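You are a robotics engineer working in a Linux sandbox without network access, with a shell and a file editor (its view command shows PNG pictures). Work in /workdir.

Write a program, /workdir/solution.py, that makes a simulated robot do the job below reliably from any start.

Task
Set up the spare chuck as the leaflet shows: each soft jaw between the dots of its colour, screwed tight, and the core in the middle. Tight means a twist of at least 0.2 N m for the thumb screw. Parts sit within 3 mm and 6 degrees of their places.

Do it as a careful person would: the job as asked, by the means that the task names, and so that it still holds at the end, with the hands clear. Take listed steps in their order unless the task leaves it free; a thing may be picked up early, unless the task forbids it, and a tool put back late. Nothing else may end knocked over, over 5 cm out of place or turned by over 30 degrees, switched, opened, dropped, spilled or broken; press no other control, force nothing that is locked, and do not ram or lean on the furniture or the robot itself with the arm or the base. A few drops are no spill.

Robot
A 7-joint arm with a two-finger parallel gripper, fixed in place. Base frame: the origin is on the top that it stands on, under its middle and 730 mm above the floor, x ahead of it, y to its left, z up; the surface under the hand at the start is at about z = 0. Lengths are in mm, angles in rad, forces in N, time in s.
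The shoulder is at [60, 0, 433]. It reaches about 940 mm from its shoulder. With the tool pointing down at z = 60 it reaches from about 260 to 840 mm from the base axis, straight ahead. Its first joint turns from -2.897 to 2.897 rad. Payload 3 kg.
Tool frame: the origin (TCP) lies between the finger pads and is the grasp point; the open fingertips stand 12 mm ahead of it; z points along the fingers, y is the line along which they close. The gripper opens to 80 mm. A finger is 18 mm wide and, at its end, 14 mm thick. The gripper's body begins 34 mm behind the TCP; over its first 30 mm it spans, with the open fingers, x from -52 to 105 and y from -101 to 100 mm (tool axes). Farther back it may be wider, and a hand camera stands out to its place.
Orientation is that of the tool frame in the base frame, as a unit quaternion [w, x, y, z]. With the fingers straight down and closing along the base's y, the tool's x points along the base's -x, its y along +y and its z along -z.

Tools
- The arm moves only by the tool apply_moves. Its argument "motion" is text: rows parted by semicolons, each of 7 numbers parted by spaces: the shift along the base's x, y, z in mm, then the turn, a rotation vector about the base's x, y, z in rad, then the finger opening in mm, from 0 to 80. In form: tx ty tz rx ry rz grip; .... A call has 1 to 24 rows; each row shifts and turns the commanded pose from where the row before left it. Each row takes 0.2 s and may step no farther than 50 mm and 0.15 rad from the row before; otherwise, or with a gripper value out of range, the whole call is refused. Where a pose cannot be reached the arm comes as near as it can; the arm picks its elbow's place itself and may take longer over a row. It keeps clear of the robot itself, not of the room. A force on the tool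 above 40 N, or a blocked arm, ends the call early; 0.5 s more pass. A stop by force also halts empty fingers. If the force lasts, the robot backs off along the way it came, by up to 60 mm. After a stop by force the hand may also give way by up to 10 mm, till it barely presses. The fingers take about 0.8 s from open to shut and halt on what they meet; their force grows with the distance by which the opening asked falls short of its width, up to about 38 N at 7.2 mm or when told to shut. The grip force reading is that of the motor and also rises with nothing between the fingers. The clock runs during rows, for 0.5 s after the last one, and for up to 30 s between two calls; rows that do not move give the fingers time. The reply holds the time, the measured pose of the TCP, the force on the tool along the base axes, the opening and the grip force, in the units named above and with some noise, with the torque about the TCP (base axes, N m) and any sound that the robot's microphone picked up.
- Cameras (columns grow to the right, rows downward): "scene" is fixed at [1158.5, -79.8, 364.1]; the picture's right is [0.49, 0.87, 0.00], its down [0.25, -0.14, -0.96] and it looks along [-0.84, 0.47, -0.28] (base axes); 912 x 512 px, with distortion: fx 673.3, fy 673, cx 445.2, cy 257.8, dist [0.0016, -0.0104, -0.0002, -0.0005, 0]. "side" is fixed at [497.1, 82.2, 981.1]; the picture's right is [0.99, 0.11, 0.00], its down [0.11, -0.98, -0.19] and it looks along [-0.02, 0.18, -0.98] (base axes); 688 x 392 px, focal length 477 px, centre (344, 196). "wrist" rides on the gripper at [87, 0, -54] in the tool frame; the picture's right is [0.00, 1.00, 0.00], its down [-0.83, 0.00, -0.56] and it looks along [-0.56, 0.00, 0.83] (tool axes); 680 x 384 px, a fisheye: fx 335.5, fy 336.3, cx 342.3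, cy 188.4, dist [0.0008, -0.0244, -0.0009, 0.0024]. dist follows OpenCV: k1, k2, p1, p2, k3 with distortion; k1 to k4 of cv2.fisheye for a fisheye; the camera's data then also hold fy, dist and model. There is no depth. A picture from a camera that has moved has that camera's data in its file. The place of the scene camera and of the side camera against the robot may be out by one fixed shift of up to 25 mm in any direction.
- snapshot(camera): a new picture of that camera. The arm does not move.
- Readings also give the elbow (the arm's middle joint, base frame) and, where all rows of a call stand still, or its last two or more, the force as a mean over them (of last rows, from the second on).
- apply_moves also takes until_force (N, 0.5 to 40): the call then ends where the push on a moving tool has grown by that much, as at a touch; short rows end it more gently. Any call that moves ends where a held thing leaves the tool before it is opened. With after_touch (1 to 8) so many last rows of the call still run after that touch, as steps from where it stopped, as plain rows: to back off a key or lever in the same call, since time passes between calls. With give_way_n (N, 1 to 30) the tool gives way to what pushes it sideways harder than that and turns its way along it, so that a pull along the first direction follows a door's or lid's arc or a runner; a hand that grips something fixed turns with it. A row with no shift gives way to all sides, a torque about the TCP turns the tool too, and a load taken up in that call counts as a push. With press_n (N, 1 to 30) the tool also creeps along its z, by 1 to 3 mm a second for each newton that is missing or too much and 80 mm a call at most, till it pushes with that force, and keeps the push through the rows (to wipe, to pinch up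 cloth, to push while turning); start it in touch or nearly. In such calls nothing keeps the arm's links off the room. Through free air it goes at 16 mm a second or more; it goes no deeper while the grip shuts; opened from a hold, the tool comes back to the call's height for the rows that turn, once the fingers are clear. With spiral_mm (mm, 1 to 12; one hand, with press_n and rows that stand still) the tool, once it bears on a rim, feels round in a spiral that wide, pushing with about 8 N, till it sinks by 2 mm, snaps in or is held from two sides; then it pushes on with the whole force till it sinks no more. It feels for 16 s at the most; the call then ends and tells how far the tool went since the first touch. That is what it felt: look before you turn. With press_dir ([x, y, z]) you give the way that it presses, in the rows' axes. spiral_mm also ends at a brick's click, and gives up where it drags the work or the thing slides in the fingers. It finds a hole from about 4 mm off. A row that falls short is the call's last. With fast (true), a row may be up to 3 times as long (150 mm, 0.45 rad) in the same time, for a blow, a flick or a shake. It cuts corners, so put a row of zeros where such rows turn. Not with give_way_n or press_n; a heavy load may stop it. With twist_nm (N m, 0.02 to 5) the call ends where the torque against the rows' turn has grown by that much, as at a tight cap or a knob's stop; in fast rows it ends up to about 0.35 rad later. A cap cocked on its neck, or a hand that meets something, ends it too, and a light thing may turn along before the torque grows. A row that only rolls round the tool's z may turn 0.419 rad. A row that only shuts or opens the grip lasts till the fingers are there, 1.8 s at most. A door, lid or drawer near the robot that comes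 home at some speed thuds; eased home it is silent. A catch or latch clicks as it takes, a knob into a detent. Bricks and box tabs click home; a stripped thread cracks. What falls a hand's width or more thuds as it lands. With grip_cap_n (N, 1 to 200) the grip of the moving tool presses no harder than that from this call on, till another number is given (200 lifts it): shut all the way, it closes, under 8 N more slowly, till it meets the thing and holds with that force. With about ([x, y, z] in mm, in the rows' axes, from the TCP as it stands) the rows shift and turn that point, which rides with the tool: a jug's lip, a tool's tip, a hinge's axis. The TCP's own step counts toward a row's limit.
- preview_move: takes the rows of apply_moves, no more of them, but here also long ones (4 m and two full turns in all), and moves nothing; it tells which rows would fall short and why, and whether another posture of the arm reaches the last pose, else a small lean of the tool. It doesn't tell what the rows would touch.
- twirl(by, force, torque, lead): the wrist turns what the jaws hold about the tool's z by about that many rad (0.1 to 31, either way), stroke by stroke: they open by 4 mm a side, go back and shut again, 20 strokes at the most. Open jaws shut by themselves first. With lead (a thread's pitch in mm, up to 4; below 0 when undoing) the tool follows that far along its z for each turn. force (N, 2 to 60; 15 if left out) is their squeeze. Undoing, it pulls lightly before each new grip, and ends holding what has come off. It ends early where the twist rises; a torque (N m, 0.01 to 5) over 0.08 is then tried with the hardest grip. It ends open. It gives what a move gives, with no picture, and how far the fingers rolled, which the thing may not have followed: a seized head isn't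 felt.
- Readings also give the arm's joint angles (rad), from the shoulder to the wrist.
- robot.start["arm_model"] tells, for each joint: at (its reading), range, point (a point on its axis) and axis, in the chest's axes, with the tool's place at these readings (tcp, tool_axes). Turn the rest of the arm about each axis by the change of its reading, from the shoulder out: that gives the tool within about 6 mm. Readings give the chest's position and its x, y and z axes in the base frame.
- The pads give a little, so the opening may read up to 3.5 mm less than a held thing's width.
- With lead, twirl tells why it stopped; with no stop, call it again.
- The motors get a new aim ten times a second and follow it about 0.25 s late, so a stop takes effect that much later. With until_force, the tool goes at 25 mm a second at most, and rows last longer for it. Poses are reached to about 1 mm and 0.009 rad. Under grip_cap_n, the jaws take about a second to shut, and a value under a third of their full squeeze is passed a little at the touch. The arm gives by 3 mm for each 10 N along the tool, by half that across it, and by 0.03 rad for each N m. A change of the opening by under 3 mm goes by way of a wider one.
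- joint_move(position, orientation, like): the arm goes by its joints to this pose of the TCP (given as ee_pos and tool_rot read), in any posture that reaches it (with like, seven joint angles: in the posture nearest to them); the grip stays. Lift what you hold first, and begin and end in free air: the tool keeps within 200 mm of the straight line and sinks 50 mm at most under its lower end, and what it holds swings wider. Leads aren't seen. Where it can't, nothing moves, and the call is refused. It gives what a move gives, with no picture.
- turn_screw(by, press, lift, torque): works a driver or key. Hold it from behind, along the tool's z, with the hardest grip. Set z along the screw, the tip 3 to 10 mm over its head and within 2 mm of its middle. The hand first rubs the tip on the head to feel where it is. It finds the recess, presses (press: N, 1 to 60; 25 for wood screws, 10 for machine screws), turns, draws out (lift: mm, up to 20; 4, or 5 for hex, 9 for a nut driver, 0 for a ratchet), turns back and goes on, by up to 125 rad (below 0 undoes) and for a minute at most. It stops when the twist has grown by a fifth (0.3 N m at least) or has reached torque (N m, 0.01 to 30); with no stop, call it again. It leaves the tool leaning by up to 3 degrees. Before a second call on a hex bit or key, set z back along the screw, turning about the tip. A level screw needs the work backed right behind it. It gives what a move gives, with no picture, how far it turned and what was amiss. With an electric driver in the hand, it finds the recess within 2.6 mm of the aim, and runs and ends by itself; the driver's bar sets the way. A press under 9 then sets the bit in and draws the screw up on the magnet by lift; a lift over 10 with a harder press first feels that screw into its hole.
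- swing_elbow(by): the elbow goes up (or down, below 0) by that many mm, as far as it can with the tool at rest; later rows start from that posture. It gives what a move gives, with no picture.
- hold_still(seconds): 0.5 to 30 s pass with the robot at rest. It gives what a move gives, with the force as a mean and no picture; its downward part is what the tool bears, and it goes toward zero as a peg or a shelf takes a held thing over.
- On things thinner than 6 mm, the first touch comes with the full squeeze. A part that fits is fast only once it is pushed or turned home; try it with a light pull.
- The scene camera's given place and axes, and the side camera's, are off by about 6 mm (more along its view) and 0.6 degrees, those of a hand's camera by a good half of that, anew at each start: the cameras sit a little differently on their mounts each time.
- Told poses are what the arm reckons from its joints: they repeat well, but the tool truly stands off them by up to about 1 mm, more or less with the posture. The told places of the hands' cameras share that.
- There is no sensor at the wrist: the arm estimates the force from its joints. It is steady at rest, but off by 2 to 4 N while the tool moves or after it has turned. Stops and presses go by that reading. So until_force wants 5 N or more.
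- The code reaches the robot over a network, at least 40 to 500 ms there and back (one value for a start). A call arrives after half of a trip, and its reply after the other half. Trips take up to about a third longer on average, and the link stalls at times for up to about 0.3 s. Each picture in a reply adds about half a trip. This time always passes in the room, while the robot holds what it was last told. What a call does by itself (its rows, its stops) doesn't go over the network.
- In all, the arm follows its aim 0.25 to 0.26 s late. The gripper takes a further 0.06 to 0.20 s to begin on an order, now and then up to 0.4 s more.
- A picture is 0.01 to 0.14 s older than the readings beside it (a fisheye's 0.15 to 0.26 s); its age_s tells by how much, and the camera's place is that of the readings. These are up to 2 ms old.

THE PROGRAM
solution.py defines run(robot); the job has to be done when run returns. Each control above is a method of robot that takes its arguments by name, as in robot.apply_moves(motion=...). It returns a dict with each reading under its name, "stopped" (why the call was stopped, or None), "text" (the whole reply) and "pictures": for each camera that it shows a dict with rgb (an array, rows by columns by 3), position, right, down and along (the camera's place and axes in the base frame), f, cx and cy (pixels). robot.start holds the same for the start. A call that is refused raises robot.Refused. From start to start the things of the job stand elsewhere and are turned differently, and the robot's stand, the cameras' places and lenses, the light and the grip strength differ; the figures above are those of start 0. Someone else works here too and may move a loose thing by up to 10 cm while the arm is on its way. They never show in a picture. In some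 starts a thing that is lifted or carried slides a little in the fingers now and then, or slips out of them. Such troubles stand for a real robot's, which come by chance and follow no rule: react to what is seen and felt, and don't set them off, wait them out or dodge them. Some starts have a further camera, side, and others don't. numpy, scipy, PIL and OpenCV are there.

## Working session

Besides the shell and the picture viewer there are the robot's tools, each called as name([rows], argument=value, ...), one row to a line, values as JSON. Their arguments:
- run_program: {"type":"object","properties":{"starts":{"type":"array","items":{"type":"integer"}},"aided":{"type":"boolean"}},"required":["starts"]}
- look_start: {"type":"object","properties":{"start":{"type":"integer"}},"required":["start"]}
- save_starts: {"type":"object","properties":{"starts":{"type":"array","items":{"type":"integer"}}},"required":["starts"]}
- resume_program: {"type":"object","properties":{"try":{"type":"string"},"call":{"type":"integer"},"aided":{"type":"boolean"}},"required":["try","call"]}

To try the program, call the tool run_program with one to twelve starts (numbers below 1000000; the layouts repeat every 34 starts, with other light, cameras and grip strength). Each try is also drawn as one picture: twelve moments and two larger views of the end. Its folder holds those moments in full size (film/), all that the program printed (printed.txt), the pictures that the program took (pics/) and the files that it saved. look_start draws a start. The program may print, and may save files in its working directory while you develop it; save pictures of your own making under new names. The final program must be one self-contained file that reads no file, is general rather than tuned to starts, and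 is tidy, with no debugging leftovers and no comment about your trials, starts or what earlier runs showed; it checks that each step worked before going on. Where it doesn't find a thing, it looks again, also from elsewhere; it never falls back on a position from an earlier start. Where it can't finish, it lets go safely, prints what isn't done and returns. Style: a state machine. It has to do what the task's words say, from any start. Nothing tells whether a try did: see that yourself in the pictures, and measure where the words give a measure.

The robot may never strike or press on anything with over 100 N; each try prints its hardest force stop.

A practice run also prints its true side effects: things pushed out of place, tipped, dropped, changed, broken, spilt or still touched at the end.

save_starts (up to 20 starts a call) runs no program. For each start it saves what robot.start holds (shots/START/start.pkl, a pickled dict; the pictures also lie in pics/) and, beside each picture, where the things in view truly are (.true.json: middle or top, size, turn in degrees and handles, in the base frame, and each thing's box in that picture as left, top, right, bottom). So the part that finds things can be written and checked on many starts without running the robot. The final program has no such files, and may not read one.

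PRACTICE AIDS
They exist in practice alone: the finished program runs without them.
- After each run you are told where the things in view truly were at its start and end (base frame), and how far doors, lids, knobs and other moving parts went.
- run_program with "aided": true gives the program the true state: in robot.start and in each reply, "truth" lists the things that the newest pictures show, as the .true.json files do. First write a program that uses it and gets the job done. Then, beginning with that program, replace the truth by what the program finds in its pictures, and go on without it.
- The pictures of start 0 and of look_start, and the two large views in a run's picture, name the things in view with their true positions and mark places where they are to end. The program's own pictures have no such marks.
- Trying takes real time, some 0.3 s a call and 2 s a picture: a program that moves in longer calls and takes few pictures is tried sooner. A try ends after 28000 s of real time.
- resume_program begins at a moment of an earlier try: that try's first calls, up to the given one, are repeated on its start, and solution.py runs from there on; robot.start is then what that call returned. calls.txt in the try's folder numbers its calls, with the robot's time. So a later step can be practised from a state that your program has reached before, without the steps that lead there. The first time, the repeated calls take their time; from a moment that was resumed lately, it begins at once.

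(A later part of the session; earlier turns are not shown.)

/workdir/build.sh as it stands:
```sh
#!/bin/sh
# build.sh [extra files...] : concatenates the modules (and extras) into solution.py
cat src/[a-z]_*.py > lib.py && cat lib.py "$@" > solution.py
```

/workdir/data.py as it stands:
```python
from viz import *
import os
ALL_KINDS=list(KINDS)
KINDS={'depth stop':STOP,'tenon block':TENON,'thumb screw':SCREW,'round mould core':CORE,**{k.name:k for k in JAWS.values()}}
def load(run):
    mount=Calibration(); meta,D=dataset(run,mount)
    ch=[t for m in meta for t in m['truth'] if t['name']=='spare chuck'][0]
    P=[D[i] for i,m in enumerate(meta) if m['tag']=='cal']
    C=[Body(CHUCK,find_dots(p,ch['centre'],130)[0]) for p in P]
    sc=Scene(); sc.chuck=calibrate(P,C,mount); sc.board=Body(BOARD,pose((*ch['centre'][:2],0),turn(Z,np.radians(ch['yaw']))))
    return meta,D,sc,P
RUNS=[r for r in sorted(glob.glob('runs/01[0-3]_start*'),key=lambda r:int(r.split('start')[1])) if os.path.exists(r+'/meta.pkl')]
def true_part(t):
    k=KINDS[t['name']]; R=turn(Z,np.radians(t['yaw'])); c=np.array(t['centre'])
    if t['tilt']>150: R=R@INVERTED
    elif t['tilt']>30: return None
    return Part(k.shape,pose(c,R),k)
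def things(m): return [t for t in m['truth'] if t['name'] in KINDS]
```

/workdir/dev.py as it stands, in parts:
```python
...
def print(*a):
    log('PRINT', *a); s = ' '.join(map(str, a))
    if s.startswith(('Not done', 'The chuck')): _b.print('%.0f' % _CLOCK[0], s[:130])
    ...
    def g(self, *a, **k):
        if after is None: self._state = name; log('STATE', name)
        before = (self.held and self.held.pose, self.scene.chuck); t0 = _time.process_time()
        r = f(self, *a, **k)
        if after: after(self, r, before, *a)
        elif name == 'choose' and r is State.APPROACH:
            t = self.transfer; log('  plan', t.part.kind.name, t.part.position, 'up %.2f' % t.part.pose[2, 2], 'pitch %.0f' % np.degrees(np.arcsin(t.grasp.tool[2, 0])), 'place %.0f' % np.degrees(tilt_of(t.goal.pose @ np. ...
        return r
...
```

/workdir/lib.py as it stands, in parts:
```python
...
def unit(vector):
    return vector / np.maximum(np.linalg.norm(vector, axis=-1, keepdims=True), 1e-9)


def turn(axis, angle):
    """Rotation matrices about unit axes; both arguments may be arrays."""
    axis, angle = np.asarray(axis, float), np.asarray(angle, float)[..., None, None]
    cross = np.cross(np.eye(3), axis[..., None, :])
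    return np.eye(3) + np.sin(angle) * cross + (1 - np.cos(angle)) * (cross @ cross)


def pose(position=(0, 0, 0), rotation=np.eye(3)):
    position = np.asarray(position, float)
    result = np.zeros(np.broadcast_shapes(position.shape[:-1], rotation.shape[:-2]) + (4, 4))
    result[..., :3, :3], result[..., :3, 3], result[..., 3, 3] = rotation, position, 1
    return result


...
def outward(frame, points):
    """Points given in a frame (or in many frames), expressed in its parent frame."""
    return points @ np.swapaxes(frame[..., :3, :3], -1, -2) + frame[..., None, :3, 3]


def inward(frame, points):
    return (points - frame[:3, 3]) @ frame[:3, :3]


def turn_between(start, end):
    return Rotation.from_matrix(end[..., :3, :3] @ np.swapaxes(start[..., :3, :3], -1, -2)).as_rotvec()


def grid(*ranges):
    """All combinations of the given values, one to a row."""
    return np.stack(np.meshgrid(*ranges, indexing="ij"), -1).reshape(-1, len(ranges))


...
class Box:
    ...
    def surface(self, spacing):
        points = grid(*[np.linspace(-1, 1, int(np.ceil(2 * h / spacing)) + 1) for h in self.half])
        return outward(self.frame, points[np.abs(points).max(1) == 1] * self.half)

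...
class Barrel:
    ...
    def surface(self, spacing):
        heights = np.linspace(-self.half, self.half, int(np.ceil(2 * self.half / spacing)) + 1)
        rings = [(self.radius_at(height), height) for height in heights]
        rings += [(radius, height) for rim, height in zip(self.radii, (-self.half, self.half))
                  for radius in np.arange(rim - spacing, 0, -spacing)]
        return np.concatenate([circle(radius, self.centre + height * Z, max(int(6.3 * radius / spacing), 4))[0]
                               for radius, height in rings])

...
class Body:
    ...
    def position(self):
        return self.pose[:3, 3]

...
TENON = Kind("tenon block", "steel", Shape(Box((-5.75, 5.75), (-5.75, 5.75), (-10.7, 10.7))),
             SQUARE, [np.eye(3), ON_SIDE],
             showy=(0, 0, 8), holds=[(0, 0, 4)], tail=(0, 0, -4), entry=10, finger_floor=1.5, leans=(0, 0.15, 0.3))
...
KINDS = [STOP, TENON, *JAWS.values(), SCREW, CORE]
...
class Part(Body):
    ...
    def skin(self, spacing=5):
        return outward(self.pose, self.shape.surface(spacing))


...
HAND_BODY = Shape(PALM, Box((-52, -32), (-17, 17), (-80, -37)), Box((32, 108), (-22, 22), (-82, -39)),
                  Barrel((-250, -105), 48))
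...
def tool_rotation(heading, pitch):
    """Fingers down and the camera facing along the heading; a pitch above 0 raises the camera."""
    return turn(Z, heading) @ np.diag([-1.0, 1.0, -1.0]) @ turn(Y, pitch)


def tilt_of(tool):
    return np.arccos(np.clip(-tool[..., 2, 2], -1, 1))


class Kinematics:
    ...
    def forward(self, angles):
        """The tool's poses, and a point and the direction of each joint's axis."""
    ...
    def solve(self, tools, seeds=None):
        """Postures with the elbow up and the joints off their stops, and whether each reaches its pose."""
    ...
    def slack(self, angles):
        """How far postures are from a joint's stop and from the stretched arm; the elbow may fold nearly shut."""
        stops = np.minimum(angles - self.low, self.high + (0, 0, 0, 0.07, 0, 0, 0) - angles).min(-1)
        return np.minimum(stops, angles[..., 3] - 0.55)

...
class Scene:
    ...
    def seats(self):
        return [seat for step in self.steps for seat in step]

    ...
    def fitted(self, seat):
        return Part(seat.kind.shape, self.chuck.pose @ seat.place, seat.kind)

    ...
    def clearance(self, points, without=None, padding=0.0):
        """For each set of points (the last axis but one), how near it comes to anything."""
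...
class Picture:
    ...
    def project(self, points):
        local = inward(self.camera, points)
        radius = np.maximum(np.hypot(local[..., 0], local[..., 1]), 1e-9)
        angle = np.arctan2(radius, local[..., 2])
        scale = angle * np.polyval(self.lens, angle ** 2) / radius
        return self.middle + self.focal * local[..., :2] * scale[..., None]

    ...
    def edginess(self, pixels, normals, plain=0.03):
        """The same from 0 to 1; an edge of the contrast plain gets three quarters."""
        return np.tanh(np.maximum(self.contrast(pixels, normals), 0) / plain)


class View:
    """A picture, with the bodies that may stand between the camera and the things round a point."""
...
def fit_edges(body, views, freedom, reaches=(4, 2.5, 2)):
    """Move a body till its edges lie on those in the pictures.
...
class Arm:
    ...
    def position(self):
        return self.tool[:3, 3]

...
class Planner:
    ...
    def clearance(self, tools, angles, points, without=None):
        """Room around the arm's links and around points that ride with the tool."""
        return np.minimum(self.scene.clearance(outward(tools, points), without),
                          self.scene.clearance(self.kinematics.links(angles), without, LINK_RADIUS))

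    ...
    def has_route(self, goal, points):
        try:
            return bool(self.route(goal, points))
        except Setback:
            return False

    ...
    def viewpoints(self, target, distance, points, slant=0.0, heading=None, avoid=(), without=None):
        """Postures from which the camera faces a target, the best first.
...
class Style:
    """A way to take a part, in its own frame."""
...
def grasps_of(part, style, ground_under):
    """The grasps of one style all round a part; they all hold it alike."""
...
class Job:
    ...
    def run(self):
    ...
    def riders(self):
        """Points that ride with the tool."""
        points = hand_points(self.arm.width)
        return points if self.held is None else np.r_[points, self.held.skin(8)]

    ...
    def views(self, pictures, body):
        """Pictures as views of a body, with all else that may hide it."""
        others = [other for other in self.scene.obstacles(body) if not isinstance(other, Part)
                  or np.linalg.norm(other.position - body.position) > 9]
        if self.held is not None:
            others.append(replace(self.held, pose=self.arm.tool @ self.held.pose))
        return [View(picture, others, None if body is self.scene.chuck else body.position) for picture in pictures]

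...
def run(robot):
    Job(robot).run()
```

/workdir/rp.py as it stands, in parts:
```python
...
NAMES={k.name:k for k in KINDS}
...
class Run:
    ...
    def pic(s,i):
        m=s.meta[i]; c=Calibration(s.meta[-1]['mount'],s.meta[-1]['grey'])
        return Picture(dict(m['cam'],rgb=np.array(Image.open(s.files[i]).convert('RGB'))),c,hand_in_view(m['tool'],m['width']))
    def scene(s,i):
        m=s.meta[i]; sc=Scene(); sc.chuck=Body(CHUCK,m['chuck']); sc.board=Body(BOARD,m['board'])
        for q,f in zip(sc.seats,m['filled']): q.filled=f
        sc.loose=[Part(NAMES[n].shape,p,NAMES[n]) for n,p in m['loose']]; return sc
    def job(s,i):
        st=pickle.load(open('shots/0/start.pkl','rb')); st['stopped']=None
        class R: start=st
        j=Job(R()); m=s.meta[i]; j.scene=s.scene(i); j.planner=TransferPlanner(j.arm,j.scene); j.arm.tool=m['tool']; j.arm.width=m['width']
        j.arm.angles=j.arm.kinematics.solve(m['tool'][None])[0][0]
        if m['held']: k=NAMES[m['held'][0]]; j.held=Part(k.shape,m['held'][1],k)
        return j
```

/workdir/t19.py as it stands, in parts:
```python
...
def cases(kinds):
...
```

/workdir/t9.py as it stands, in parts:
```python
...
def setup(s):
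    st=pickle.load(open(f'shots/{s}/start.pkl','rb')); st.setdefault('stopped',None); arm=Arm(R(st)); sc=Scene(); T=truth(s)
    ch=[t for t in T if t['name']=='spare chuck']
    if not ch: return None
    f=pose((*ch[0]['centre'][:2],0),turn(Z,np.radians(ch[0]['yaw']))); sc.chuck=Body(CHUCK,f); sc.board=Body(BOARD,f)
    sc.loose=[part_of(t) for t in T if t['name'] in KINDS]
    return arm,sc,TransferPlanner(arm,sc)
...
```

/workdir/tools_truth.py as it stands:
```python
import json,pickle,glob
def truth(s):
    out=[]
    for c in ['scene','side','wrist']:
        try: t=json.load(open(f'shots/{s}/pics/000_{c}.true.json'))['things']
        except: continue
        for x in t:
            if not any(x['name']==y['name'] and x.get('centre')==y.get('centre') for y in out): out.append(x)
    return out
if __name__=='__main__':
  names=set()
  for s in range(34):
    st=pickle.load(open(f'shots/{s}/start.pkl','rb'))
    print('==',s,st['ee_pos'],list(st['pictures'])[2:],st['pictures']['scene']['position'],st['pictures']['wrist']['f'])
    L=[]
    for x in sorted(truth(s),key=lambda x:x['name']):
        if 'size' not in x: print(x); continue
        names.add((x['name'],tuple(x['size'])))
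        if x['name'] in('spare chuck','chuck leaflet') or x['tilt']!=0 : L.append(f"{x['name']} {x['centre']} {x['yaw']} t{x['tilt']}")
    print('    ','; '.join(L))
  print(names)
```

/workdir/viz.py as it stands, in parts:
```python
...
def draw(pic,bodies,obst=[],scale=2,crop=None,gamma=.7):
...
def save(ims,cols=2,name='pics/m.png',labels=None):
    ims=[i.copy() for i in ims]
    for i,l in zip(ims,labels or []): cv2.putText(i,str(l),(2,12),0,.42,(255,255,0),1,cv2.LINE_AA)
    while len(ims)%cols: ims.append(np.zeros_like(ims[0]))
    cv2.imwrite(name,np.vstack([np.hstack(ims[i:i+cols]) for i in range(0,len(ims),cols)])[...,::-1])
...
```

```bash
cd /workdir; ./build.sh; cat > t23.py <<'E'
from t9 import *
arm,sc,pl=setup(9); k=arm.kinematics
print(k.low,k.high); print(k.points); print(k.axes); print(k.tool[:3,3],k.zero)
for x in (240,260,280,300,330,379):
  for z in (10,60,100):
    t=pose((x,0,z),tool_rotation(0,0))[None]; a,ok=k.solve(t); print(x,z,ok,a[0],k.slack(a))
E
export OMP_NUM_THREADS=1 OPENBLAS_NUM_THREADS=1; timeout 100 python3 t23.py; n=$(grep -n "^174   plan" runs/019_start15/log.txt | cut -d: -f1); sed -n "$n,$((n+16))p" runs/019_start15/log.txt | cut -c1-200
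```

```text
[-2.86 -1.73 -2.86  0.1  -2.86 -0.58 -3.65] [2.86 1.73 2.86 3.04 2.86 3.12 2.08]
[[ 60.1  -0.1 432.9]
 [ 60.1  -0.1 432.9]
 [  1.4  -7.8 743.3]
 [ 81.4   5.  758.8]
 [400.6  54.6 535.4]
 [400.6  54.6 535.4]
 [487.8  68.  428.5]]
[[ 0.    0.    1.  ]
 [-0.13  0.99  0.  ]
 [-0.19 -0.02  0.98]
 [-0.16  0.99 -0.01]
 [ 0.68  0.1  -0.73]
 [-0.15  0.99  0.  ]
 [ 0.    0.   -1.  ]]
[487.9  68.  328.5] [ 0.13 -0.19  0.03  2.58  0.01  0.75  0.15]
240 10 [False] [ 0.    0.94  0.    2.98  0.   -0.58  0.  ] [0.]
240 60 [False] [ 0.    0.71 -0.    3.04  0.   -0.58  0.  ] [0.]
240 100 [False] [ 0.    0.36 -0.    3.04  0.   -0.46  0.  ] [0.07]
260 10 [False] [ 0.    0.9   0.    2.95  0.   -0.58  0.  ] [0.]
260 60 [False] [ 0.    0.66 -0.    3.04  0.   -0.58  0.  ] [0.]
260 100 [False] [ 0.    0.37 -0.    3.04  0.   -0.41  0.  ] [0.07]
280 10 [False] [ 0.    0.86  0.    2.91  0.   -0.58  0.  ] [0.]
280 60 [ True] [ 0.    0.62 -0.    3.04  0.   -0.52  0.  ] [0.05]
280 100 [False] [ 0.    0.37 -0.    3.04  0.   -0.36  0.  ] [0.07]
300 10 [ True] [ 0.    0.83 -0.    2.88  0.   -0.57  0.  ] [0.01]
300 60 [ True] [ 0.    0.59 -0.    3.    0.   -0.45  0.  ] [0.11]
300 100 [False] [ 0.    0.37 -0.    3.04  0.   -0.31  0.  ] [0.07]
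330 10 [ True] [ 0.    0.79 -0.    2.82  0.   -0.47  0.  ] [0.1]
330 60 [ True] [ 0.    0.57 -0.    2.93  0.   -0.36  0.  ] [0.17]
330 100 [ True] [ 0.    0.36 -0.    3.01  0.   -0.23  0.  ] [0.1]
379 10 [ True] [ 0.    0.75 -0.    2.72  0.   -0.33  0.  ] [0.25]
379 60 [ True] [ 0.    0.55 -0.    2.82  0.   -0.22  0.  ] [0.29]
379 100 [ True] [ 0.    0.37 -0.    2.88  0.   -0.11  0.  ] [0.22]
174   plan tenon block [ 74.91 222.16  18.7 ] up 1.00 pitch 55 place 55 None rise 0.0 open 27 $7.9 cpu 3.5
174 STATE approach
180     apply_moves  [116.3 263.7 108. ] F [-2.9  1.2 -0.8] Tz 0.13 w 27.0   
180     joint_move  [116.3 264.5 124.9] F [-0.9  1.8 -2.3] Tz 0.14 w 27.0 [ 1.25  0.21  0.08  2.85  0.42  0.45 -3.  ]  
185     joint_move  [ 77.6 280.1 125.1] F [-3.3  0.1  0.8] Tz 0.39 w 27.0 [ 1.57  0.51 -0.05  2.39  0.02  1.2  -0.02]  
187     joint_move  [ 78.1 279.6  73.6] F [-2.2  0.2  1.3] Tz 0.28 w 27.0 [ 1.51  0.66  0.    2.33 -0.01  1.11  0.  ]  
188     snap 26
188 STATE pick
189     apply_moves  [ 76.1 248.9  52.2] F [-2.7  1.5  1.1] Tz 0.33 w 27.0   
190     apply_moves  [ 75.5 248.8  51.5] F [-2.2  0.6  0.4] Tz 0.09 w 27.0   
191     apply_moves {'until_force': 8} [ 74.8 243.8  48.3] F [-0.6 -0.7  0.6] Tz 0.2 w 27.0   stopped in row 3: the force on the tool changed by as much as was asked; the commanded pose now lies on th
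191 PRINT pick: the hand met something on its way to the tenon block
191 STATE recover
192     apply_moves  [ 74.8 243.8  48.3] F [-0.8 -0.7  0.2] Tz 0.21 w 36.0   
195     apply_moves {'until_force': 15} [ 77.4 293.2  83.2] F [ 0.4 -1.6 -0.3] Tz -0.14 w 36.0   
196     apply_moves  [ 77.1 292.3 229.7] F [-0.2 -1.2 -0.3] Tz -0.12 w 36.0   
196 STATE take_stock
```

```bash
cd /workdir; grep -h "note" runs/019_start15/log.txt | cut -c1-170 | sed -n 8,30p; cat > t24.py <<'E'
from rp import *
r=Run('019_start15'); ims=[];lab=[]
for i,m in enumerate(r.meta):
    if m['tag']=='approach' and m['time']>300 and len(ims)<12:
        p=r.pic(i); k=NAMES[m['part'][0]]; b=Part(k.shape,m['part'][1],k)
        ims.append(draw(p,[b],scale=2,crop=(p.project(b.position),60))); lab.append('%d %s'%(m['time'],b.position.round()))
save(ims,4,labels=lab)
E
export OMP_NUM_THREADS=1 OPENBLAS_NUM_THREADS=1; timeout 100 python3 t24.py
```

```text
174   note yello [ 75. 340.  20.] up1.0 q0.95; tenon [ 75. 222.  19.] up1.0 q0.59
237   note core [738. 369.  34.] up1.0 q0.71; red s [232. 361.  20.] up1.0 q0.96; blue  [299. 349.  20.] up1.0 q0.94; thumb [703. 249.  33.] up1.0 q0.82; thumb [639. 250.
268   note blue  [ 345. -126.   12.] up-1.0 q0.77; blue  [316. -65.  27.] up-0.0 q0.59; tenon [123. 191.  19.] up1.0 q0.63
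282   note red s [232. 362.  20.] up-1.0 q0.92; blue  [299. 349.  20.] up1.0 q0.92
312   note tenon [496. 218.  59.] up1.0 q0.59
335   note red s [232. 362.  20.] up1.0 q0.92; blue  [299. 349.  20.] up1.0 q0.94
384   note blue  [303. 350.  21.] up-0.0 q0.57; thumb [714. 299.  17.] up0.2 q0.59; thumb [636. 249.  33.] up1.0 q0.63
398   note red s [233. 361.  20.] up1.0 q0.87; blue  [299. 349.  20.] up1.0 q0.93
431   note thumb [704. 249.  33.] up1.0 q0.80; thumb [640. 250.  33.] up1.0 q0.69
456   note core [739. 371.  34.] up1.0 q0.74; blue  [301. 349.  20.] up-1.0 q0.84; thumb [640. 251.  33.] up1.0 q0.79; thumb [705. 250.  33.] up1.0 q0.71; thumb [770. 250
470   note red s [234. 361.  20.] up-1.0 q0.79; blue  [300. 349.  20.] up-1.0 q0.85; thumb [640. 249.  33.] up1.0 q0.74; thumb [705. 250.  33.] up1.0 q0.57
484   note blue  [301. 349.  20.] up-1.0 q0.88; thumb [641. 250.  33.] up1.0 q0.81
500   note core [740. 370.  34.] up1.0 q0.69; thumb [640. 251.  33.] up1.0 q0.62
520   note blue  [ 344. -126.   12.] up-1.0 q0.75; blue  [315. -64.  27.] up-0.0 q0.61; tenon [123. 190.  19.] up1.0 q0.56
532   note blue  [ 344. -124.   12.] up-1.0 q0.76; blue  [315. -64.  27.] up-0.0 q0.61; tenon [123. 191.  19.] up1.0 q0.67; tenon [350. -79.   6.] up0.0 q0.65; tenon [326
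628   note blue  [300. 349.  20.] up1.0 q0.95
642   note thumb [304. -98.   9.] up0.2 q0.60
652   note blue  [300. 349.  21.] up-0.0 q0.90; thumb [700. 246.  33.] up1.0 q0.69; thumb [638. 247.  33.] up1.0 q0.68; tenon [343. 406.  19.] up1.0 q0.72; tenon [315. 44
685   note blue  [315. 329.  35.] up0.0 q0.55; thumb [639. 251.  33.] up1.0 q0.66
699   note red s [232. 362.  20.] up-1.0 q0.94; blue  [300. 348.  20.] up1.0 q0.96
716   note thumb [638. 250.  33.] up1.0 q0.60
734   note blue  [300. 348.  20.] up-1.0 q0.92
752   note red s [233. 361.  20.] up1.0 q0.92; blue  [300. 348.  20.] up1.0 q0.96
```

View /workdir/pics/m.png

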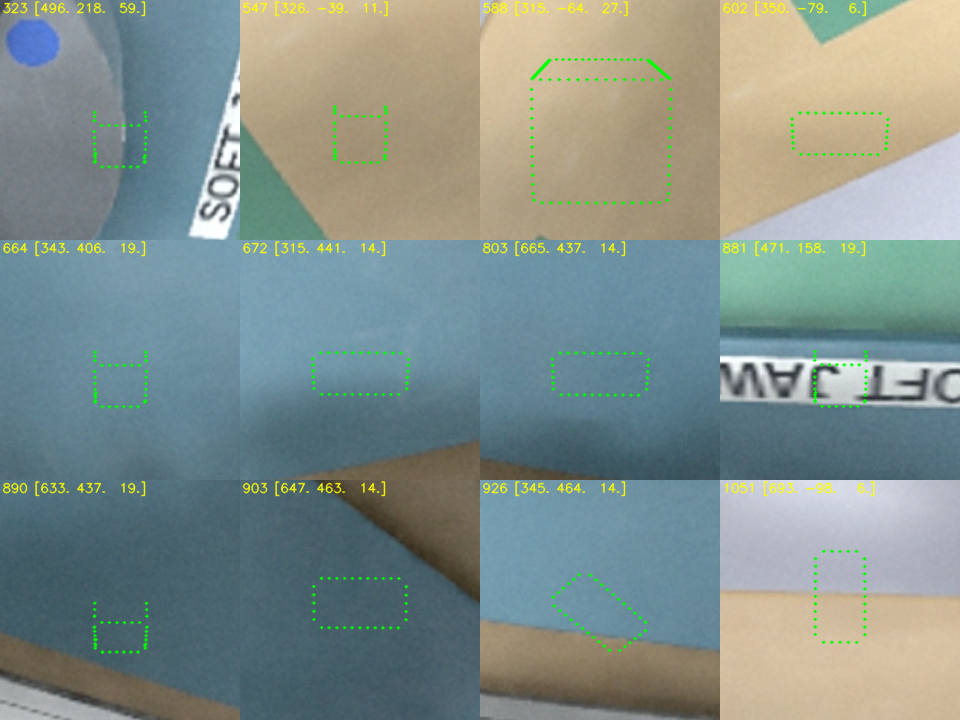

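```bash
cd /workdir; for s in 2 26 13 20; do echo "== $s"; grep -h "plan thumb\|TRUE in hand thumb\|  in hand \[\|does not go\|slid\|snap\|until_force': 6" runs/019_start$s/log.txt | awk '/plan thumb/{on=($0 !~ /up 1.00/ && $0 !~ /None/)} /plan core/{on=0} on' | awk '/snap/{sn=$3; next} /until_force/{printf " -> %s %s %s\n",$5,$6,$7; next} /does not/{next} /TRUE/{printf "%s: true %s %s %s %s t%s", sn,$7,$8,$9,$10,$NF; next} /in hand/{sub(/.*->/,""); printf " est%s",$0; next} {print}' | head -10 | cut -c1-170; done
```

```text
== 2
1078   plan thumb screw [ 576.55 -276.04   16.94] up 0.24 pitch 35 place 41 thumb screw at blue rise 6.5 open 36 $3.1 cpu 3.3
73: true [12.47 0.03 18.98] tilt t11102 PRINT the thumb screw has slid in the fingers
 est [ 9.53  0.01 20.05] turn [-0.   -6.85  0.  ] -> [ 326. -262.3
74: true [12.19 -0.14 18.56] tilt t7 est [ 9.63 -0.14 20.12] turn [0.   0.02 0.  ] -> [ 325.2 -264.
75: true [13.16 0.21 19.22] tilt t6 est [ 9.53 -0.14 20.01] turn [ 0.    0.03 -0.  ] -> [ 326.3 -260.7
76: true [12.21 0.38 18.78] tilt t7 est [ 9.61 -0.19 20.09] turn [-0.    0.01 -0.  ] -> [ 325.2 -264.9
77: true [12.74 -0.29 19.39] tilt t7 est [ 9.48 -0.24 19.95] turn [-0.    0.05 -0.  ] -> [ 327. -259.4
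78: true [12.46 -0.29 18.98] tilt t7 est [ 9.3  -0.36 19.68] turn [-0.    0.11 -0.  ] -> [ 324.1 -266.8
79: true [12.82 0.37 18.86] tilt t7 est [ 9.27 -0.14 19.62] turn [-0.    0.08 -0.  ] -> [ 326.2 -261.5
 est [-0.39  0.35  1.51] turn [-0.   -0.05 -0.  ] -> [ 379.1 -289.7
== 26
== 13
891   plan thumb screw [304.06 364.66  16.94] up 0.24 pitch 50 place 26 thumb screw at yellow rise 6.5 open 36 $3.4 cpu 3.0
54: true [ 5.1 0.02 23.78] t1 est [ 4.43 -0.35 23.  ] turn [ 0.    0.06 -0.  ] -> [411.6 261.7 113.3]
 est [-0.79 -0.05  3.61] turn [ 0.   -0.29 -0.  ] -> [469.7 289.2 102.7]
== 20
1001   plan thumb screw [401.08 250.35  16.94] up 0.24 pitch 40 place 36 thumb screw at yellow rise 6.5 open 36 $3.0 cpu 3.2
61: true [ 9.56 0.71 20.48] t1 est [10.82 -0.07 19.7 ] turn [0.   0.04 0.  ] -> [518.4 155.7 112.
 est [-0.9   0.03  3.4 ] turn [ 0.   -0.14  0.  ] -> [570.4 189.5 103.2]
```

```bash
cd /workdir; cat t19.py; grep -h "plan thumb\|TRUE in hand thumb\|  in hand \[\|slid\|snap\|until_force': 6" runs/019_start26/log.txt | awk '$1>370 && $1<490' | cut -c1-140 | grep -v snap | head -16
```

```text
from rp import *
import time,sys
def cases(kinds):
    for run in sorted(glob.glob('runs/015_*'))+['runs/014_start10']+sorted(glob.glob('runs/0[2-9]*_start*'))+sorted(glob.glob('runs/01[89]_start*')):
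        if not os.path.exists(run+'/meta.pkl'): continue
        r=Run(run); last=None
        for i,m in enumerate(r.meta):
            if m['held'] and m['tag'] in('insert','set_down') and NAMES[m['held'][0]] in kinds and m['truth']:
                k=NAMES[m['held'][0]]; tool=m['tool']
                t=[t for t in m['truth'] if 'size' in t and TRUTH.get(t['name']) is k and np.linalg.norm(np.array(t['centre'])-tool[:3,3])<35]
                if t and r.meta[i-1]['held'] is None: yield r,i,Part(k.shape,tool@m['held'][1],k),tool,t[0]
if __name__=='__main__':
    ims=[];labels=[]
    for r,i,part,tool,t in cases([TENON]):
        p=r.pic(i); f=find_in_hand(part,p,tool); R=tool[:3,:3]
        e0,e1=(part.position-t['centre'])@R,(f.position-t['centre'])@R
        moved=np.linalg.norm(np.r_[f.position-part.position,20*turn_between(part.pose,f.pose)])
        if moved>1.6 or np.linalg.norm(e1)>2.2 or t['tilt']%90>3:
            print(r.run[9:],i,'pitch %.0f'%np.degrees(tilt_of(tool)),'err0',e0,'err1',e1,'turn %.0f'%(np.degrees(turn_between(part.pose,f.pose))@R[:,1]),'tilt',t['tilt'])
            for b in (part,f):
                im=draw(p,[],scale=2,crop=(p.project(part.position),52)); o=View(p,of_hand=True).outline(b)
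                for px in (o.pixels-np.round((p.project(part.position)+.5)*2)/2+.5+52)*2: cv2.circle(im,tuple(px.round().astype(int).tolist()),1,(0,255,0),-1)
                ims.append(im); labels.append(f'{r.run[14:]}:{i}')
    save(ims[:24],6,labels=labels)
371   in hand [-1.88  0.    2.44] -> [-2.04  0.49  2.33] turn [-0.   -0.13  0.  ]
377     apply_moves {'until_force': 6} [511.4 265.7  76.4] F [1.1 0.5 0. ] Tz -0.02 w 25.7   stopped in row 8: the force on the tool changed
387   plan thumb screw [640.36 249.41  33.  ] up 1.00 pitch 0 place 0 thumb screw at blue rise 0 open 36 $0.3 cpu 0.2
403     TRUE in hand thumb screw [-0.2  -1.38 33.9 ] tilt 4
403 PRINT the thumb screw has slid in the fingers
405   in hand [-0.47  0.   24.8 ] -> [-1.23  0.01 34.99] turn [-0.   -1.24  0.  ]
410     apply_moves {'until_force': 6} [524.3 258.4 143.3] F [ 1.   0.  -0.3] Tz -0.02 w 23.8   stopped in row 5: the force on the tool chan
413     TRUE in hand thumb screw [-0.47 -0.33 33.5 ] tilt 2
413   in hand [-1.23  0.01 34.99] -> [-1.39 -0.17 34.74] turn [ 0.   -0.15 -0.  ]
421     apply_moves {'until_force': 6} [525.2 257.1 143.4] F [-1.  -0.3  2.1] Tz 0.09 w 23.8   stopped in row 5: the force on the tool chang
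424     TRUE in hand thumb screw [-0.39 -0.82 33.  ] tilt 2
424   in hand [-1.39 -0.17 34.74] -> [-1.43 -0.35 34.58] turn [ 0.   -0.04 -0.  ]
431     apply_moves {'until_force': 6} [523.9 259.3 143.4] F [-0.3 -0.7  1.1] Tz 0.04 w 23.8   stopped in row 4: the force on the tool chang
435     TRUE in hand thumb screw [-0.98 -1.13 32.98] tilt 1
435   in hand [-1.43 -0.35 34.58] -> [-1.53 -0.47 34.37] turn [-0.   -0.07  0.  ]
441     apply_moves {'until_force': 6} [526.6 256.3 143.3] F [-0.5  0.9  2.9] Tz 0.09 w 23.8   stopped in row 4: the force on the tool chang
```

```bash
cd /workdir; cat > t25.py <<'E'
from t19 import *
from multiprocessing import Pool
def rivals_of(part,picture,tool):
    views, (ahead, across, _, tcp) = [View(picture, of_hand=True)], tool[:3].T
    ways = np.r_[np.c_[[ahead, across, Z], np.zeros((3, 3))], [np.r_[np.cross(across, part.position - tcp), across]],[np.r_[np.cross(np.cross(across,Z), part.position - tcp), np.cross(across,Z)]]]
    def sharpness(rival, bonus=0):
        outline = views[0].outline(rival)
        return (picture.edginess(outline.pixels, outline.normals, 0.06).sum() + bonus) / (len(outline.points) + 3)
    unmoved = fit_edges(part, views, np.diag([0.35, 0.3, 0.7, 0.008,0.002]) @ ways, (6, 3.5, 2))
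    rivals = [(sharpness(unmoved, 5) + 0.02, unmoved.pose)]
    for slide, pivot in grid(np.arange(-3, 13, 3), np.arange(-4, 5) * 0.11):
        start = replace(part, pose=pose(tcp - slide * Z, turn(across, pivot)) @ pose(-tcp) @ part.pose)
        rival = fit_edges(start, views, np.diag([0.6, 0.3, 2, 0.1,0.02]) @ ways, (7, 4, 3, 2))
        rivals.append((sharpness(rival), rival.pose))
    return rivals
C=list(cases([k for k in KINDS if k is not TENON]))
def one(n):
    r,i,part,tool,t=C[n]; p=r.pic(i)
    return dict(run=r.run[5:],i=i,kind=part.kind.name,pose=part.pose,tool=tool,t=t,eye=p.eye,rivals=rivals_of(part,p,tool))
if __name__=='__main__':
    print(len(C)); pickle.dump(Pool(2).map(one,range(len(C)),1),open('inhand.pkl','wb'))
E
export OMP_NUM_THREADS=1 OPENBLAS_NUM_THREADS=1; time timeout 570 python3 t25.py
cat > t26.py <<'E'
from rp import *
D=pickle.load(open('inhand.pkl','rb'))
for d in D:
    P=d['pose']; R=d['tool'][:3,:3]; los=unit(P[:3,3]-d['eye']); out=[]
    def pick(doubt):
        sc=[d['rivals'][0][0]]
        for s,Q in d['rivals'][1:]:
            dv=Q[:3,3]-P[:3,3]; ch=np.linalg.norm(np.r_[dv,30*turn_between(P,Q)])
            foot=np.array([[0,0,-24.]]) ; dv=(outward(Q,foot)-outward(P,foot))[0]
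            sc.append(s-0.004*ch-doubt*max(abs(dv@los)-1.5*np.linalg.norm(np.cross(dv,los)),0))
        b=int(np.argmax(sc)); return b,sc[b]-sc[0],d['rivals'][b][1]
    res=[pick(x) for x in (0,0.02)]
    e0=np.linalg.norm(P[:3,3]-d['t']['centre'])
    if any(b for b,_,_ in res) or e0>2.5:
        print(d['run'],d['i'],d['kind'][:5],'p%.0f'%(np.degrees(tilt_of(d['tool']))*np.sign(R[2,0])),'tilt',d['t']['tilt'],'e0 %.1f'%e0,' | '.join('gain %.2f e %.1f turn %.0f %.0f'%(g,np.linalg.norm(Q[:3,3]-d['t']['centre']),*(np.degrees(turn_between(P,Q))@R)[[1,0]]) for b,g,Q in res))
E
timeout 100 python3 t26.py
```

```text
231
015_start15 22 depth p0 tilt 1 e0 0.3 gain 0.00 e 0.2 turn 1 1 | gain 0.00 e 0.2 turn 1 1
015_start16 63 core p10 tilt 0 e0 0.9 gain 0.00 e 1.1 turn -1 0 | gain 0.00 e 1.1 turn -1 0
015_start26 102 yello p-0 tilt 0 e0 1.1 gain 0.21 e 1.4 turn -4 0 | gain 0.20 e 1.4 turn -4 0
018_start1 55 thumb p-10 tilt 2 e0 2.7 gain 0.00 e 2.5 turn -0 0 | gain 0.00 e 2.5 turn -0 0
018_start22 43 thumb p-48 tilt 4 e0 2.2 gain 0.12 e 1.7 turn -9 0 | gain 0.08 e 0.5 turn -4 0
018_start4 51 thumb p0 tilt 1 e0 0.3 gain 0.03 e 0.6 turn 2 0 | gain 0.03 e 0.6 turn 2 0
019_start19 37 blue  p-0 tilt 0 e0 1.1 gain 0.01 e 1.1 turn 0 -1 | gain 0.01 e 1.1 turn 0 -1
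019_start2 69 thumb p-26 tilt 107 e0 0.5 gain 0.13 e 0.4 turn 4 -0 | gain 0.13 e 0.4 turn 4 -0
019_start2 73 thumb p-41 tilt 1 e0 0.3 gain 0.03 e 3.2 turn -7 -0 | gain 0.00 e 0.2 turn -0 -0
019_start20 57 thumb p-26 tilt 114 e0 1.6 gain 0.01 e 1.5 turn 2 0 | gain 0.01 e 1.5 turn 2 0
019_start26 43 thumb p-0 tilt 4 e0 9.2 gain 0.31 e 1.0 turn -0 3 | gain 0.31 e 1.0 turn -0 3
019_start26 64 thumb p10 tilt 4 e0 0.7 gain 0.08 e 0.8 turn 3 -1 | gain 0.08 e 0.8 turn 3 -1
019_start3 55 thumb p0 tilt 1 e0 1.6 gain 0.03 e 1.8 turn 1 -0 | gain 0.03 e 1.8 turn 1 -0
019_start3 62 core p0 tilt 0 e0 0.6 gain 0.00 e 1.2 turn 2 0 | gain 0.00 e 1.2 turn 2 0
019_start5 15 depth p-0 tilt 1 e0 0.6 gain 0.00 e 0.9 turn -1 -1 | gain 0.00 e 0.9 turn -1 -1
019_start7 43 blue  p-0 tilt 0 e0 1.5 gain 0.20 e 1.9 turn -5 0 | gain 0.20 e 1.9 turn -5 0
real	1m4.186s
user	2m3.784s
sys	0m1.627s
```

```bash
cd /workdir; cat > t27.py <<'E'
from rp import *
D=pickle.load(open('inhand.pkl','rb')); ims=[]
for d in D:
    if (d['run'],d['i']) in (('015_start26',102),('019_start7',43)):
        p=Run(d['run']).pic(d['i']); k=NAMES[d['kind']]; best=max(d['rivals'][1:],key=lambda r:r[0])
        print([inward(d['tool'],Q[:3,3]) for Q in (d['pose'],d['rivals'][0][1],best[1])],inward(d['tool'],np.array(d['t']['centre'])))
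        for Q in (d['rivals'][0][1],best[1]): ims.append(draw(p,[Part(k.shape,Q,k)],scale=2,crop=(p.project(d['pose'][:3,3]),100)))
save(ims,2)
E
export OMP_NUM_THREADS=1 OPENBLAS_NUM_THREADS=1; timeout 100 python3 t27.py
```

```text
[array([-2.48, -0.  ,  3.71]), array([-2.23,  0.05,  4.52]), array([-3.14,  0.04,  6.08])] [-2.99  0.13  4.71]
[array([-3.76,  0.  ,  4.11]), array([-3.89, -0.04,  4.78]), array([-4.92,  0.13,  6.  ])] [-3.14  0.28  5.41]
```

View /workdir/pics/m.png

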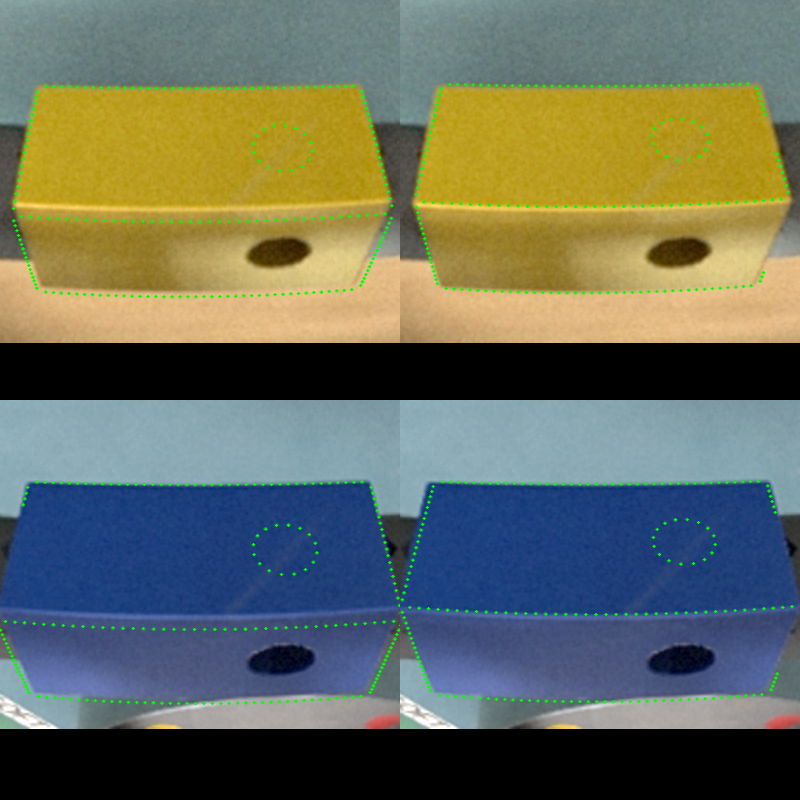

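```bash
cd /workdir; grep -h "plan \|note\|PRINT" runs/019_start7/log.txt | grep "blue" | cut -c1-200 | head -14; echo; grep -h "plan " runs/01[89]_start*/log.txt | grep "jaw" | grep -v "up 1.00.*soft jaw rise" | cut -c1-130
```

```text
48   note blue  [320. 355.  20.] up1.0 q0.95
121   plan tenon block [404.87 425.27  18.7 ] up 1.00 pitch 0 place 0 tenon block at blue rise 0 open 22 $1.1 cpu 0.8
151 PRINT tenon block at blue: in place
188   note red s [234. 363.  20.] up1.0 q0.88; blue  [318. 353.  21.] up0.0 q0.81; tenon [298. 228.  19.] up1.0 q0.92; tenon [334. 300.  19.] up1.0 q0.61
314   plan blue soft jaw [318.49 353.48  20.9 ] up 0.00 pitch 0 place 0 None rise 0.0 open 64 $2.0 cpu 4.2
346 PRINT the blue soft jaw has slid in the fingers
361   note blue  [294. 358.  20.] up1.0 q0.96
361   plan blue soft jaw [294.29 358.24  19.75] up 1.00 pitch 0 place 0 blue soft jaw rise 0 open 36 $0.7 cpu 0.1
392 PRINT blue soft jaw: in place
392   plan thumb screw [640.25 249.62  33.  ] up 1.00 pitch 0 place 0 thumb screw at blue rise 0 open 36 $0.1 cpu 0.2
420 PRINT thumb screw at blue: in place
610 PRINT thumb screw at blue: tight

572   plan blue soft jaw [314.96 -63.58  26.7 ] up -0.00 pitch 28 place 28 None rise 0.0 open 36 $2.1 cpu 11.7
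314   plan blue soft jaw [318.49 353.48  20.9 ] up 0.00 pitch 0 place 0 None rise 0.0 open 64 $2.0 cpu 4.2
```

```bash
cd /workdir; cat > t28.py <<'E'
from rp import *
r=Run('019_start7'); n=len(r.meta)-1; j=r.job(n); j.held=None
j.arm.tool=pose((430.3,312.3,146.8),r.meta[n]['tool'][:3,:3]); j.arm.width=51.3; j.arm.angles=j.arm.kinematics.solve(j.arm.tool[None])[0][0]
seat=j.scene.seats[-1]; seat.filled=True; place=j.scene.fitted(seat)
top=place.position*(1,1,0)+Z*(place.skin()[:,2].max()+8); print(top, j.arm.angles)
for side in (0,1.6):
    V=list(islice(j.planner.viewpoints(top,150,j.riders(),slant=.6,heading=np.pi+side),4)); print(len(V),[j.planner.has_route(v,j.riders()) for v in V],[j.arm.kinematics.forward(v[None])[0][0,:3,3].round() for v in V])
print(j.planner.clearance(j.arm.tool[None],j.arm.angles[None],j.riders()))
r=Run('019_start9'); n=len(r.meta)-1; j=r.job(n)
print([(p.kind.name,p.position.round()) for p in j.scene.loose])
m=[m for m in r.meta if any(k=='tenon block' and abs(P[2,2])<.5 for k,P in m['loose'])][-1]; P=[P for k,P in m['loose'] if k=='tenon block' and abs(P[2,2])<.5][0]
p=Part(TENON.shape,P,TENON); j.scene.loose.append(p); print(P)
for cl in (Y,Z):
  for pitch in (28,35,40,45,50):
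    G=grasps_of(p,Style(cl,np.array((0,0,4.)),np.radians(pitch),0,0),j.scene.ground_under)
    if not G: print(cl,pitch,'no contact'); continue
    T=np.array([g.tool for g in G]); a,ok=j.arm.kinematics.solve(T)
    print(cl,pitch,ok*1,j.arm.kinematics.slack(a),j.planner.clearance(T,a,HAND_BODY.surface(24)),T[0,:3,3],G[0].price)
E
export OMP_NUM_THREADS=1 OPENBLAS_NUM_THREADS=1; timeout 100 python3 t28.py
```

```text
[470.06 288.93 133.  ] [ 1.7   0.64 -0.82  2.39 -0.97  0.41  2.08]
4 [True, True, True, True] [array([468., 290., 204.]), array([468., 290., 204.]), array([468., 289., 204.]), array([468., 291., 204.])]
4 [True, True, True, True] [array([471., 286., 204.]), array([471., 287., 204.]), array([472., 287., 204.]), array([472., 288., 204.])]
[31.6]
[('yellow soft jaw', array([ 77., 361.,  20.])), ('thumb screw', array([771., 251.,  33.])), ('thumb screw', array([706., 250.,  33.])), ('thumb screw', array([641., 251.,  33.])), ('core', array([741., 371.,  34.])), ('blue soft jaw', array([319., 337.,  20.])), ('red soft jaw', array([236., 349.,  20.]))]
[[  1.    -0.     0.06 230.42]
 [  0.06   0.    -1.   140.03]
 [  0.     1.     0.     5.75]
 [  0.     0.     0.     1.  ]]
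[0. 1. 0.] 28 [1 1 1 1] [0.37 0.36 0.36 0.37] [-14.13 -14.13 -14.13 -14.13] [230.65 136.03  17.32] 1.1692307692307693
[0. 1. 0.] 35 [1 1 1 1] [0.43 0.35 0.35 0.44] [-13.08 -14.31 -13.86 -13.08] [230.65 136.03  17.49] 1.2923076923076924
[0. 1. 0.] 40 [1 1 1 1] [0.46 0.36 0.35 0.47] [-13.36 -13.36 -13.36 -13.36] [230.65 136.03  17.48] 1.353846153846154
[0. 1. 0.] 45 [1 1] [0.36 0.36] [-14.05 -14.05] [230.2  144.02  17.35] 1.2615384615384615
[0. 1. 0.] 50 no contact
[0. 0. 1.] 28 no contact
[0. 0. 1.] 35 no contact
[0. 0. 1.] 40 no contact
[0. 0. 1.] 45 no contact
[0. 0. 1.] 50 no contact
```

```bash
cd /workdir; cat >> t28.py <<'E'
import lib
lib.LEAST_CONTACT=0
print('--')
for pitch in (0,10,20,28,35,40,45,50):
    G=grasps_of(p,Style(Z,np.array((0,0,4.)),np.radians(pitch),0,0),j.scene.ground_under)
    if not G: continue
    T=np.array([g.tool for g in G]); a,ok=j.arm.kinematics.solve(T)
    print(pitch,'contact %.0f'%(85-G[0].price/2*85),G[0].width,ok[:2]*1,j.arm.kinematics.slack(a)[:2],j.planner.clearance(T,a,HAND_BODY.surface(24))[:2],T[0,:3,3])
E
export OMP_NUM_THREADS=1 OPENBLAS_NUM_THREADS=1; timeout 100 python3 t28.py | sed -n '/^--/,$p'; n=$(grep -n "plan core" runs/019_start7/log.txt | tail -1 | cut -d: -f1); sed -n "$n,\$p" runs/019_start7/log.txt | grep "plan\|joint_move" | cut -c1-170 | tail -5
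```

```text
--
1147     joint_move  [240.  353.4  78.9] F [ 2.2 -0.7  1.8] Tz 0.0 w 53.4 [ 1.32  0.54 -0.02  2.51 -1.81  0.75 -0.12]  
1159     joint_move  [254.3 353.7 279.8] F [ 1.1  1.7 -4.8] Tz -0.27 w 42.3 [ 1.24 -0.15  0.01  2.75 -1.35  0.74 -0.79]  
1161     joint_move  [291.6 263.6 132.6] F [ 0.7  2.3 -2.4] Tz -0.29 w 42.3 [ 1.73  0.4  -0.66  2.63 -0.48  0.57  0.2 ]  
1164     joint_move  [470.2 289.2 279.9] F [ 6.6  1.1 -2.2] Tz -0.59 w 42.3 [ 2.28  0.97 -1.37  2.52  0.44  0.38  1.16]  
1165     joint_move  [469.6 288.9 155.1] F [ 5.1  1.1 -1.3] Tz -0.36 w 42.3 [ 1.99  1.02 -1.02  2.46  0.28  0.15  1.46]  
```

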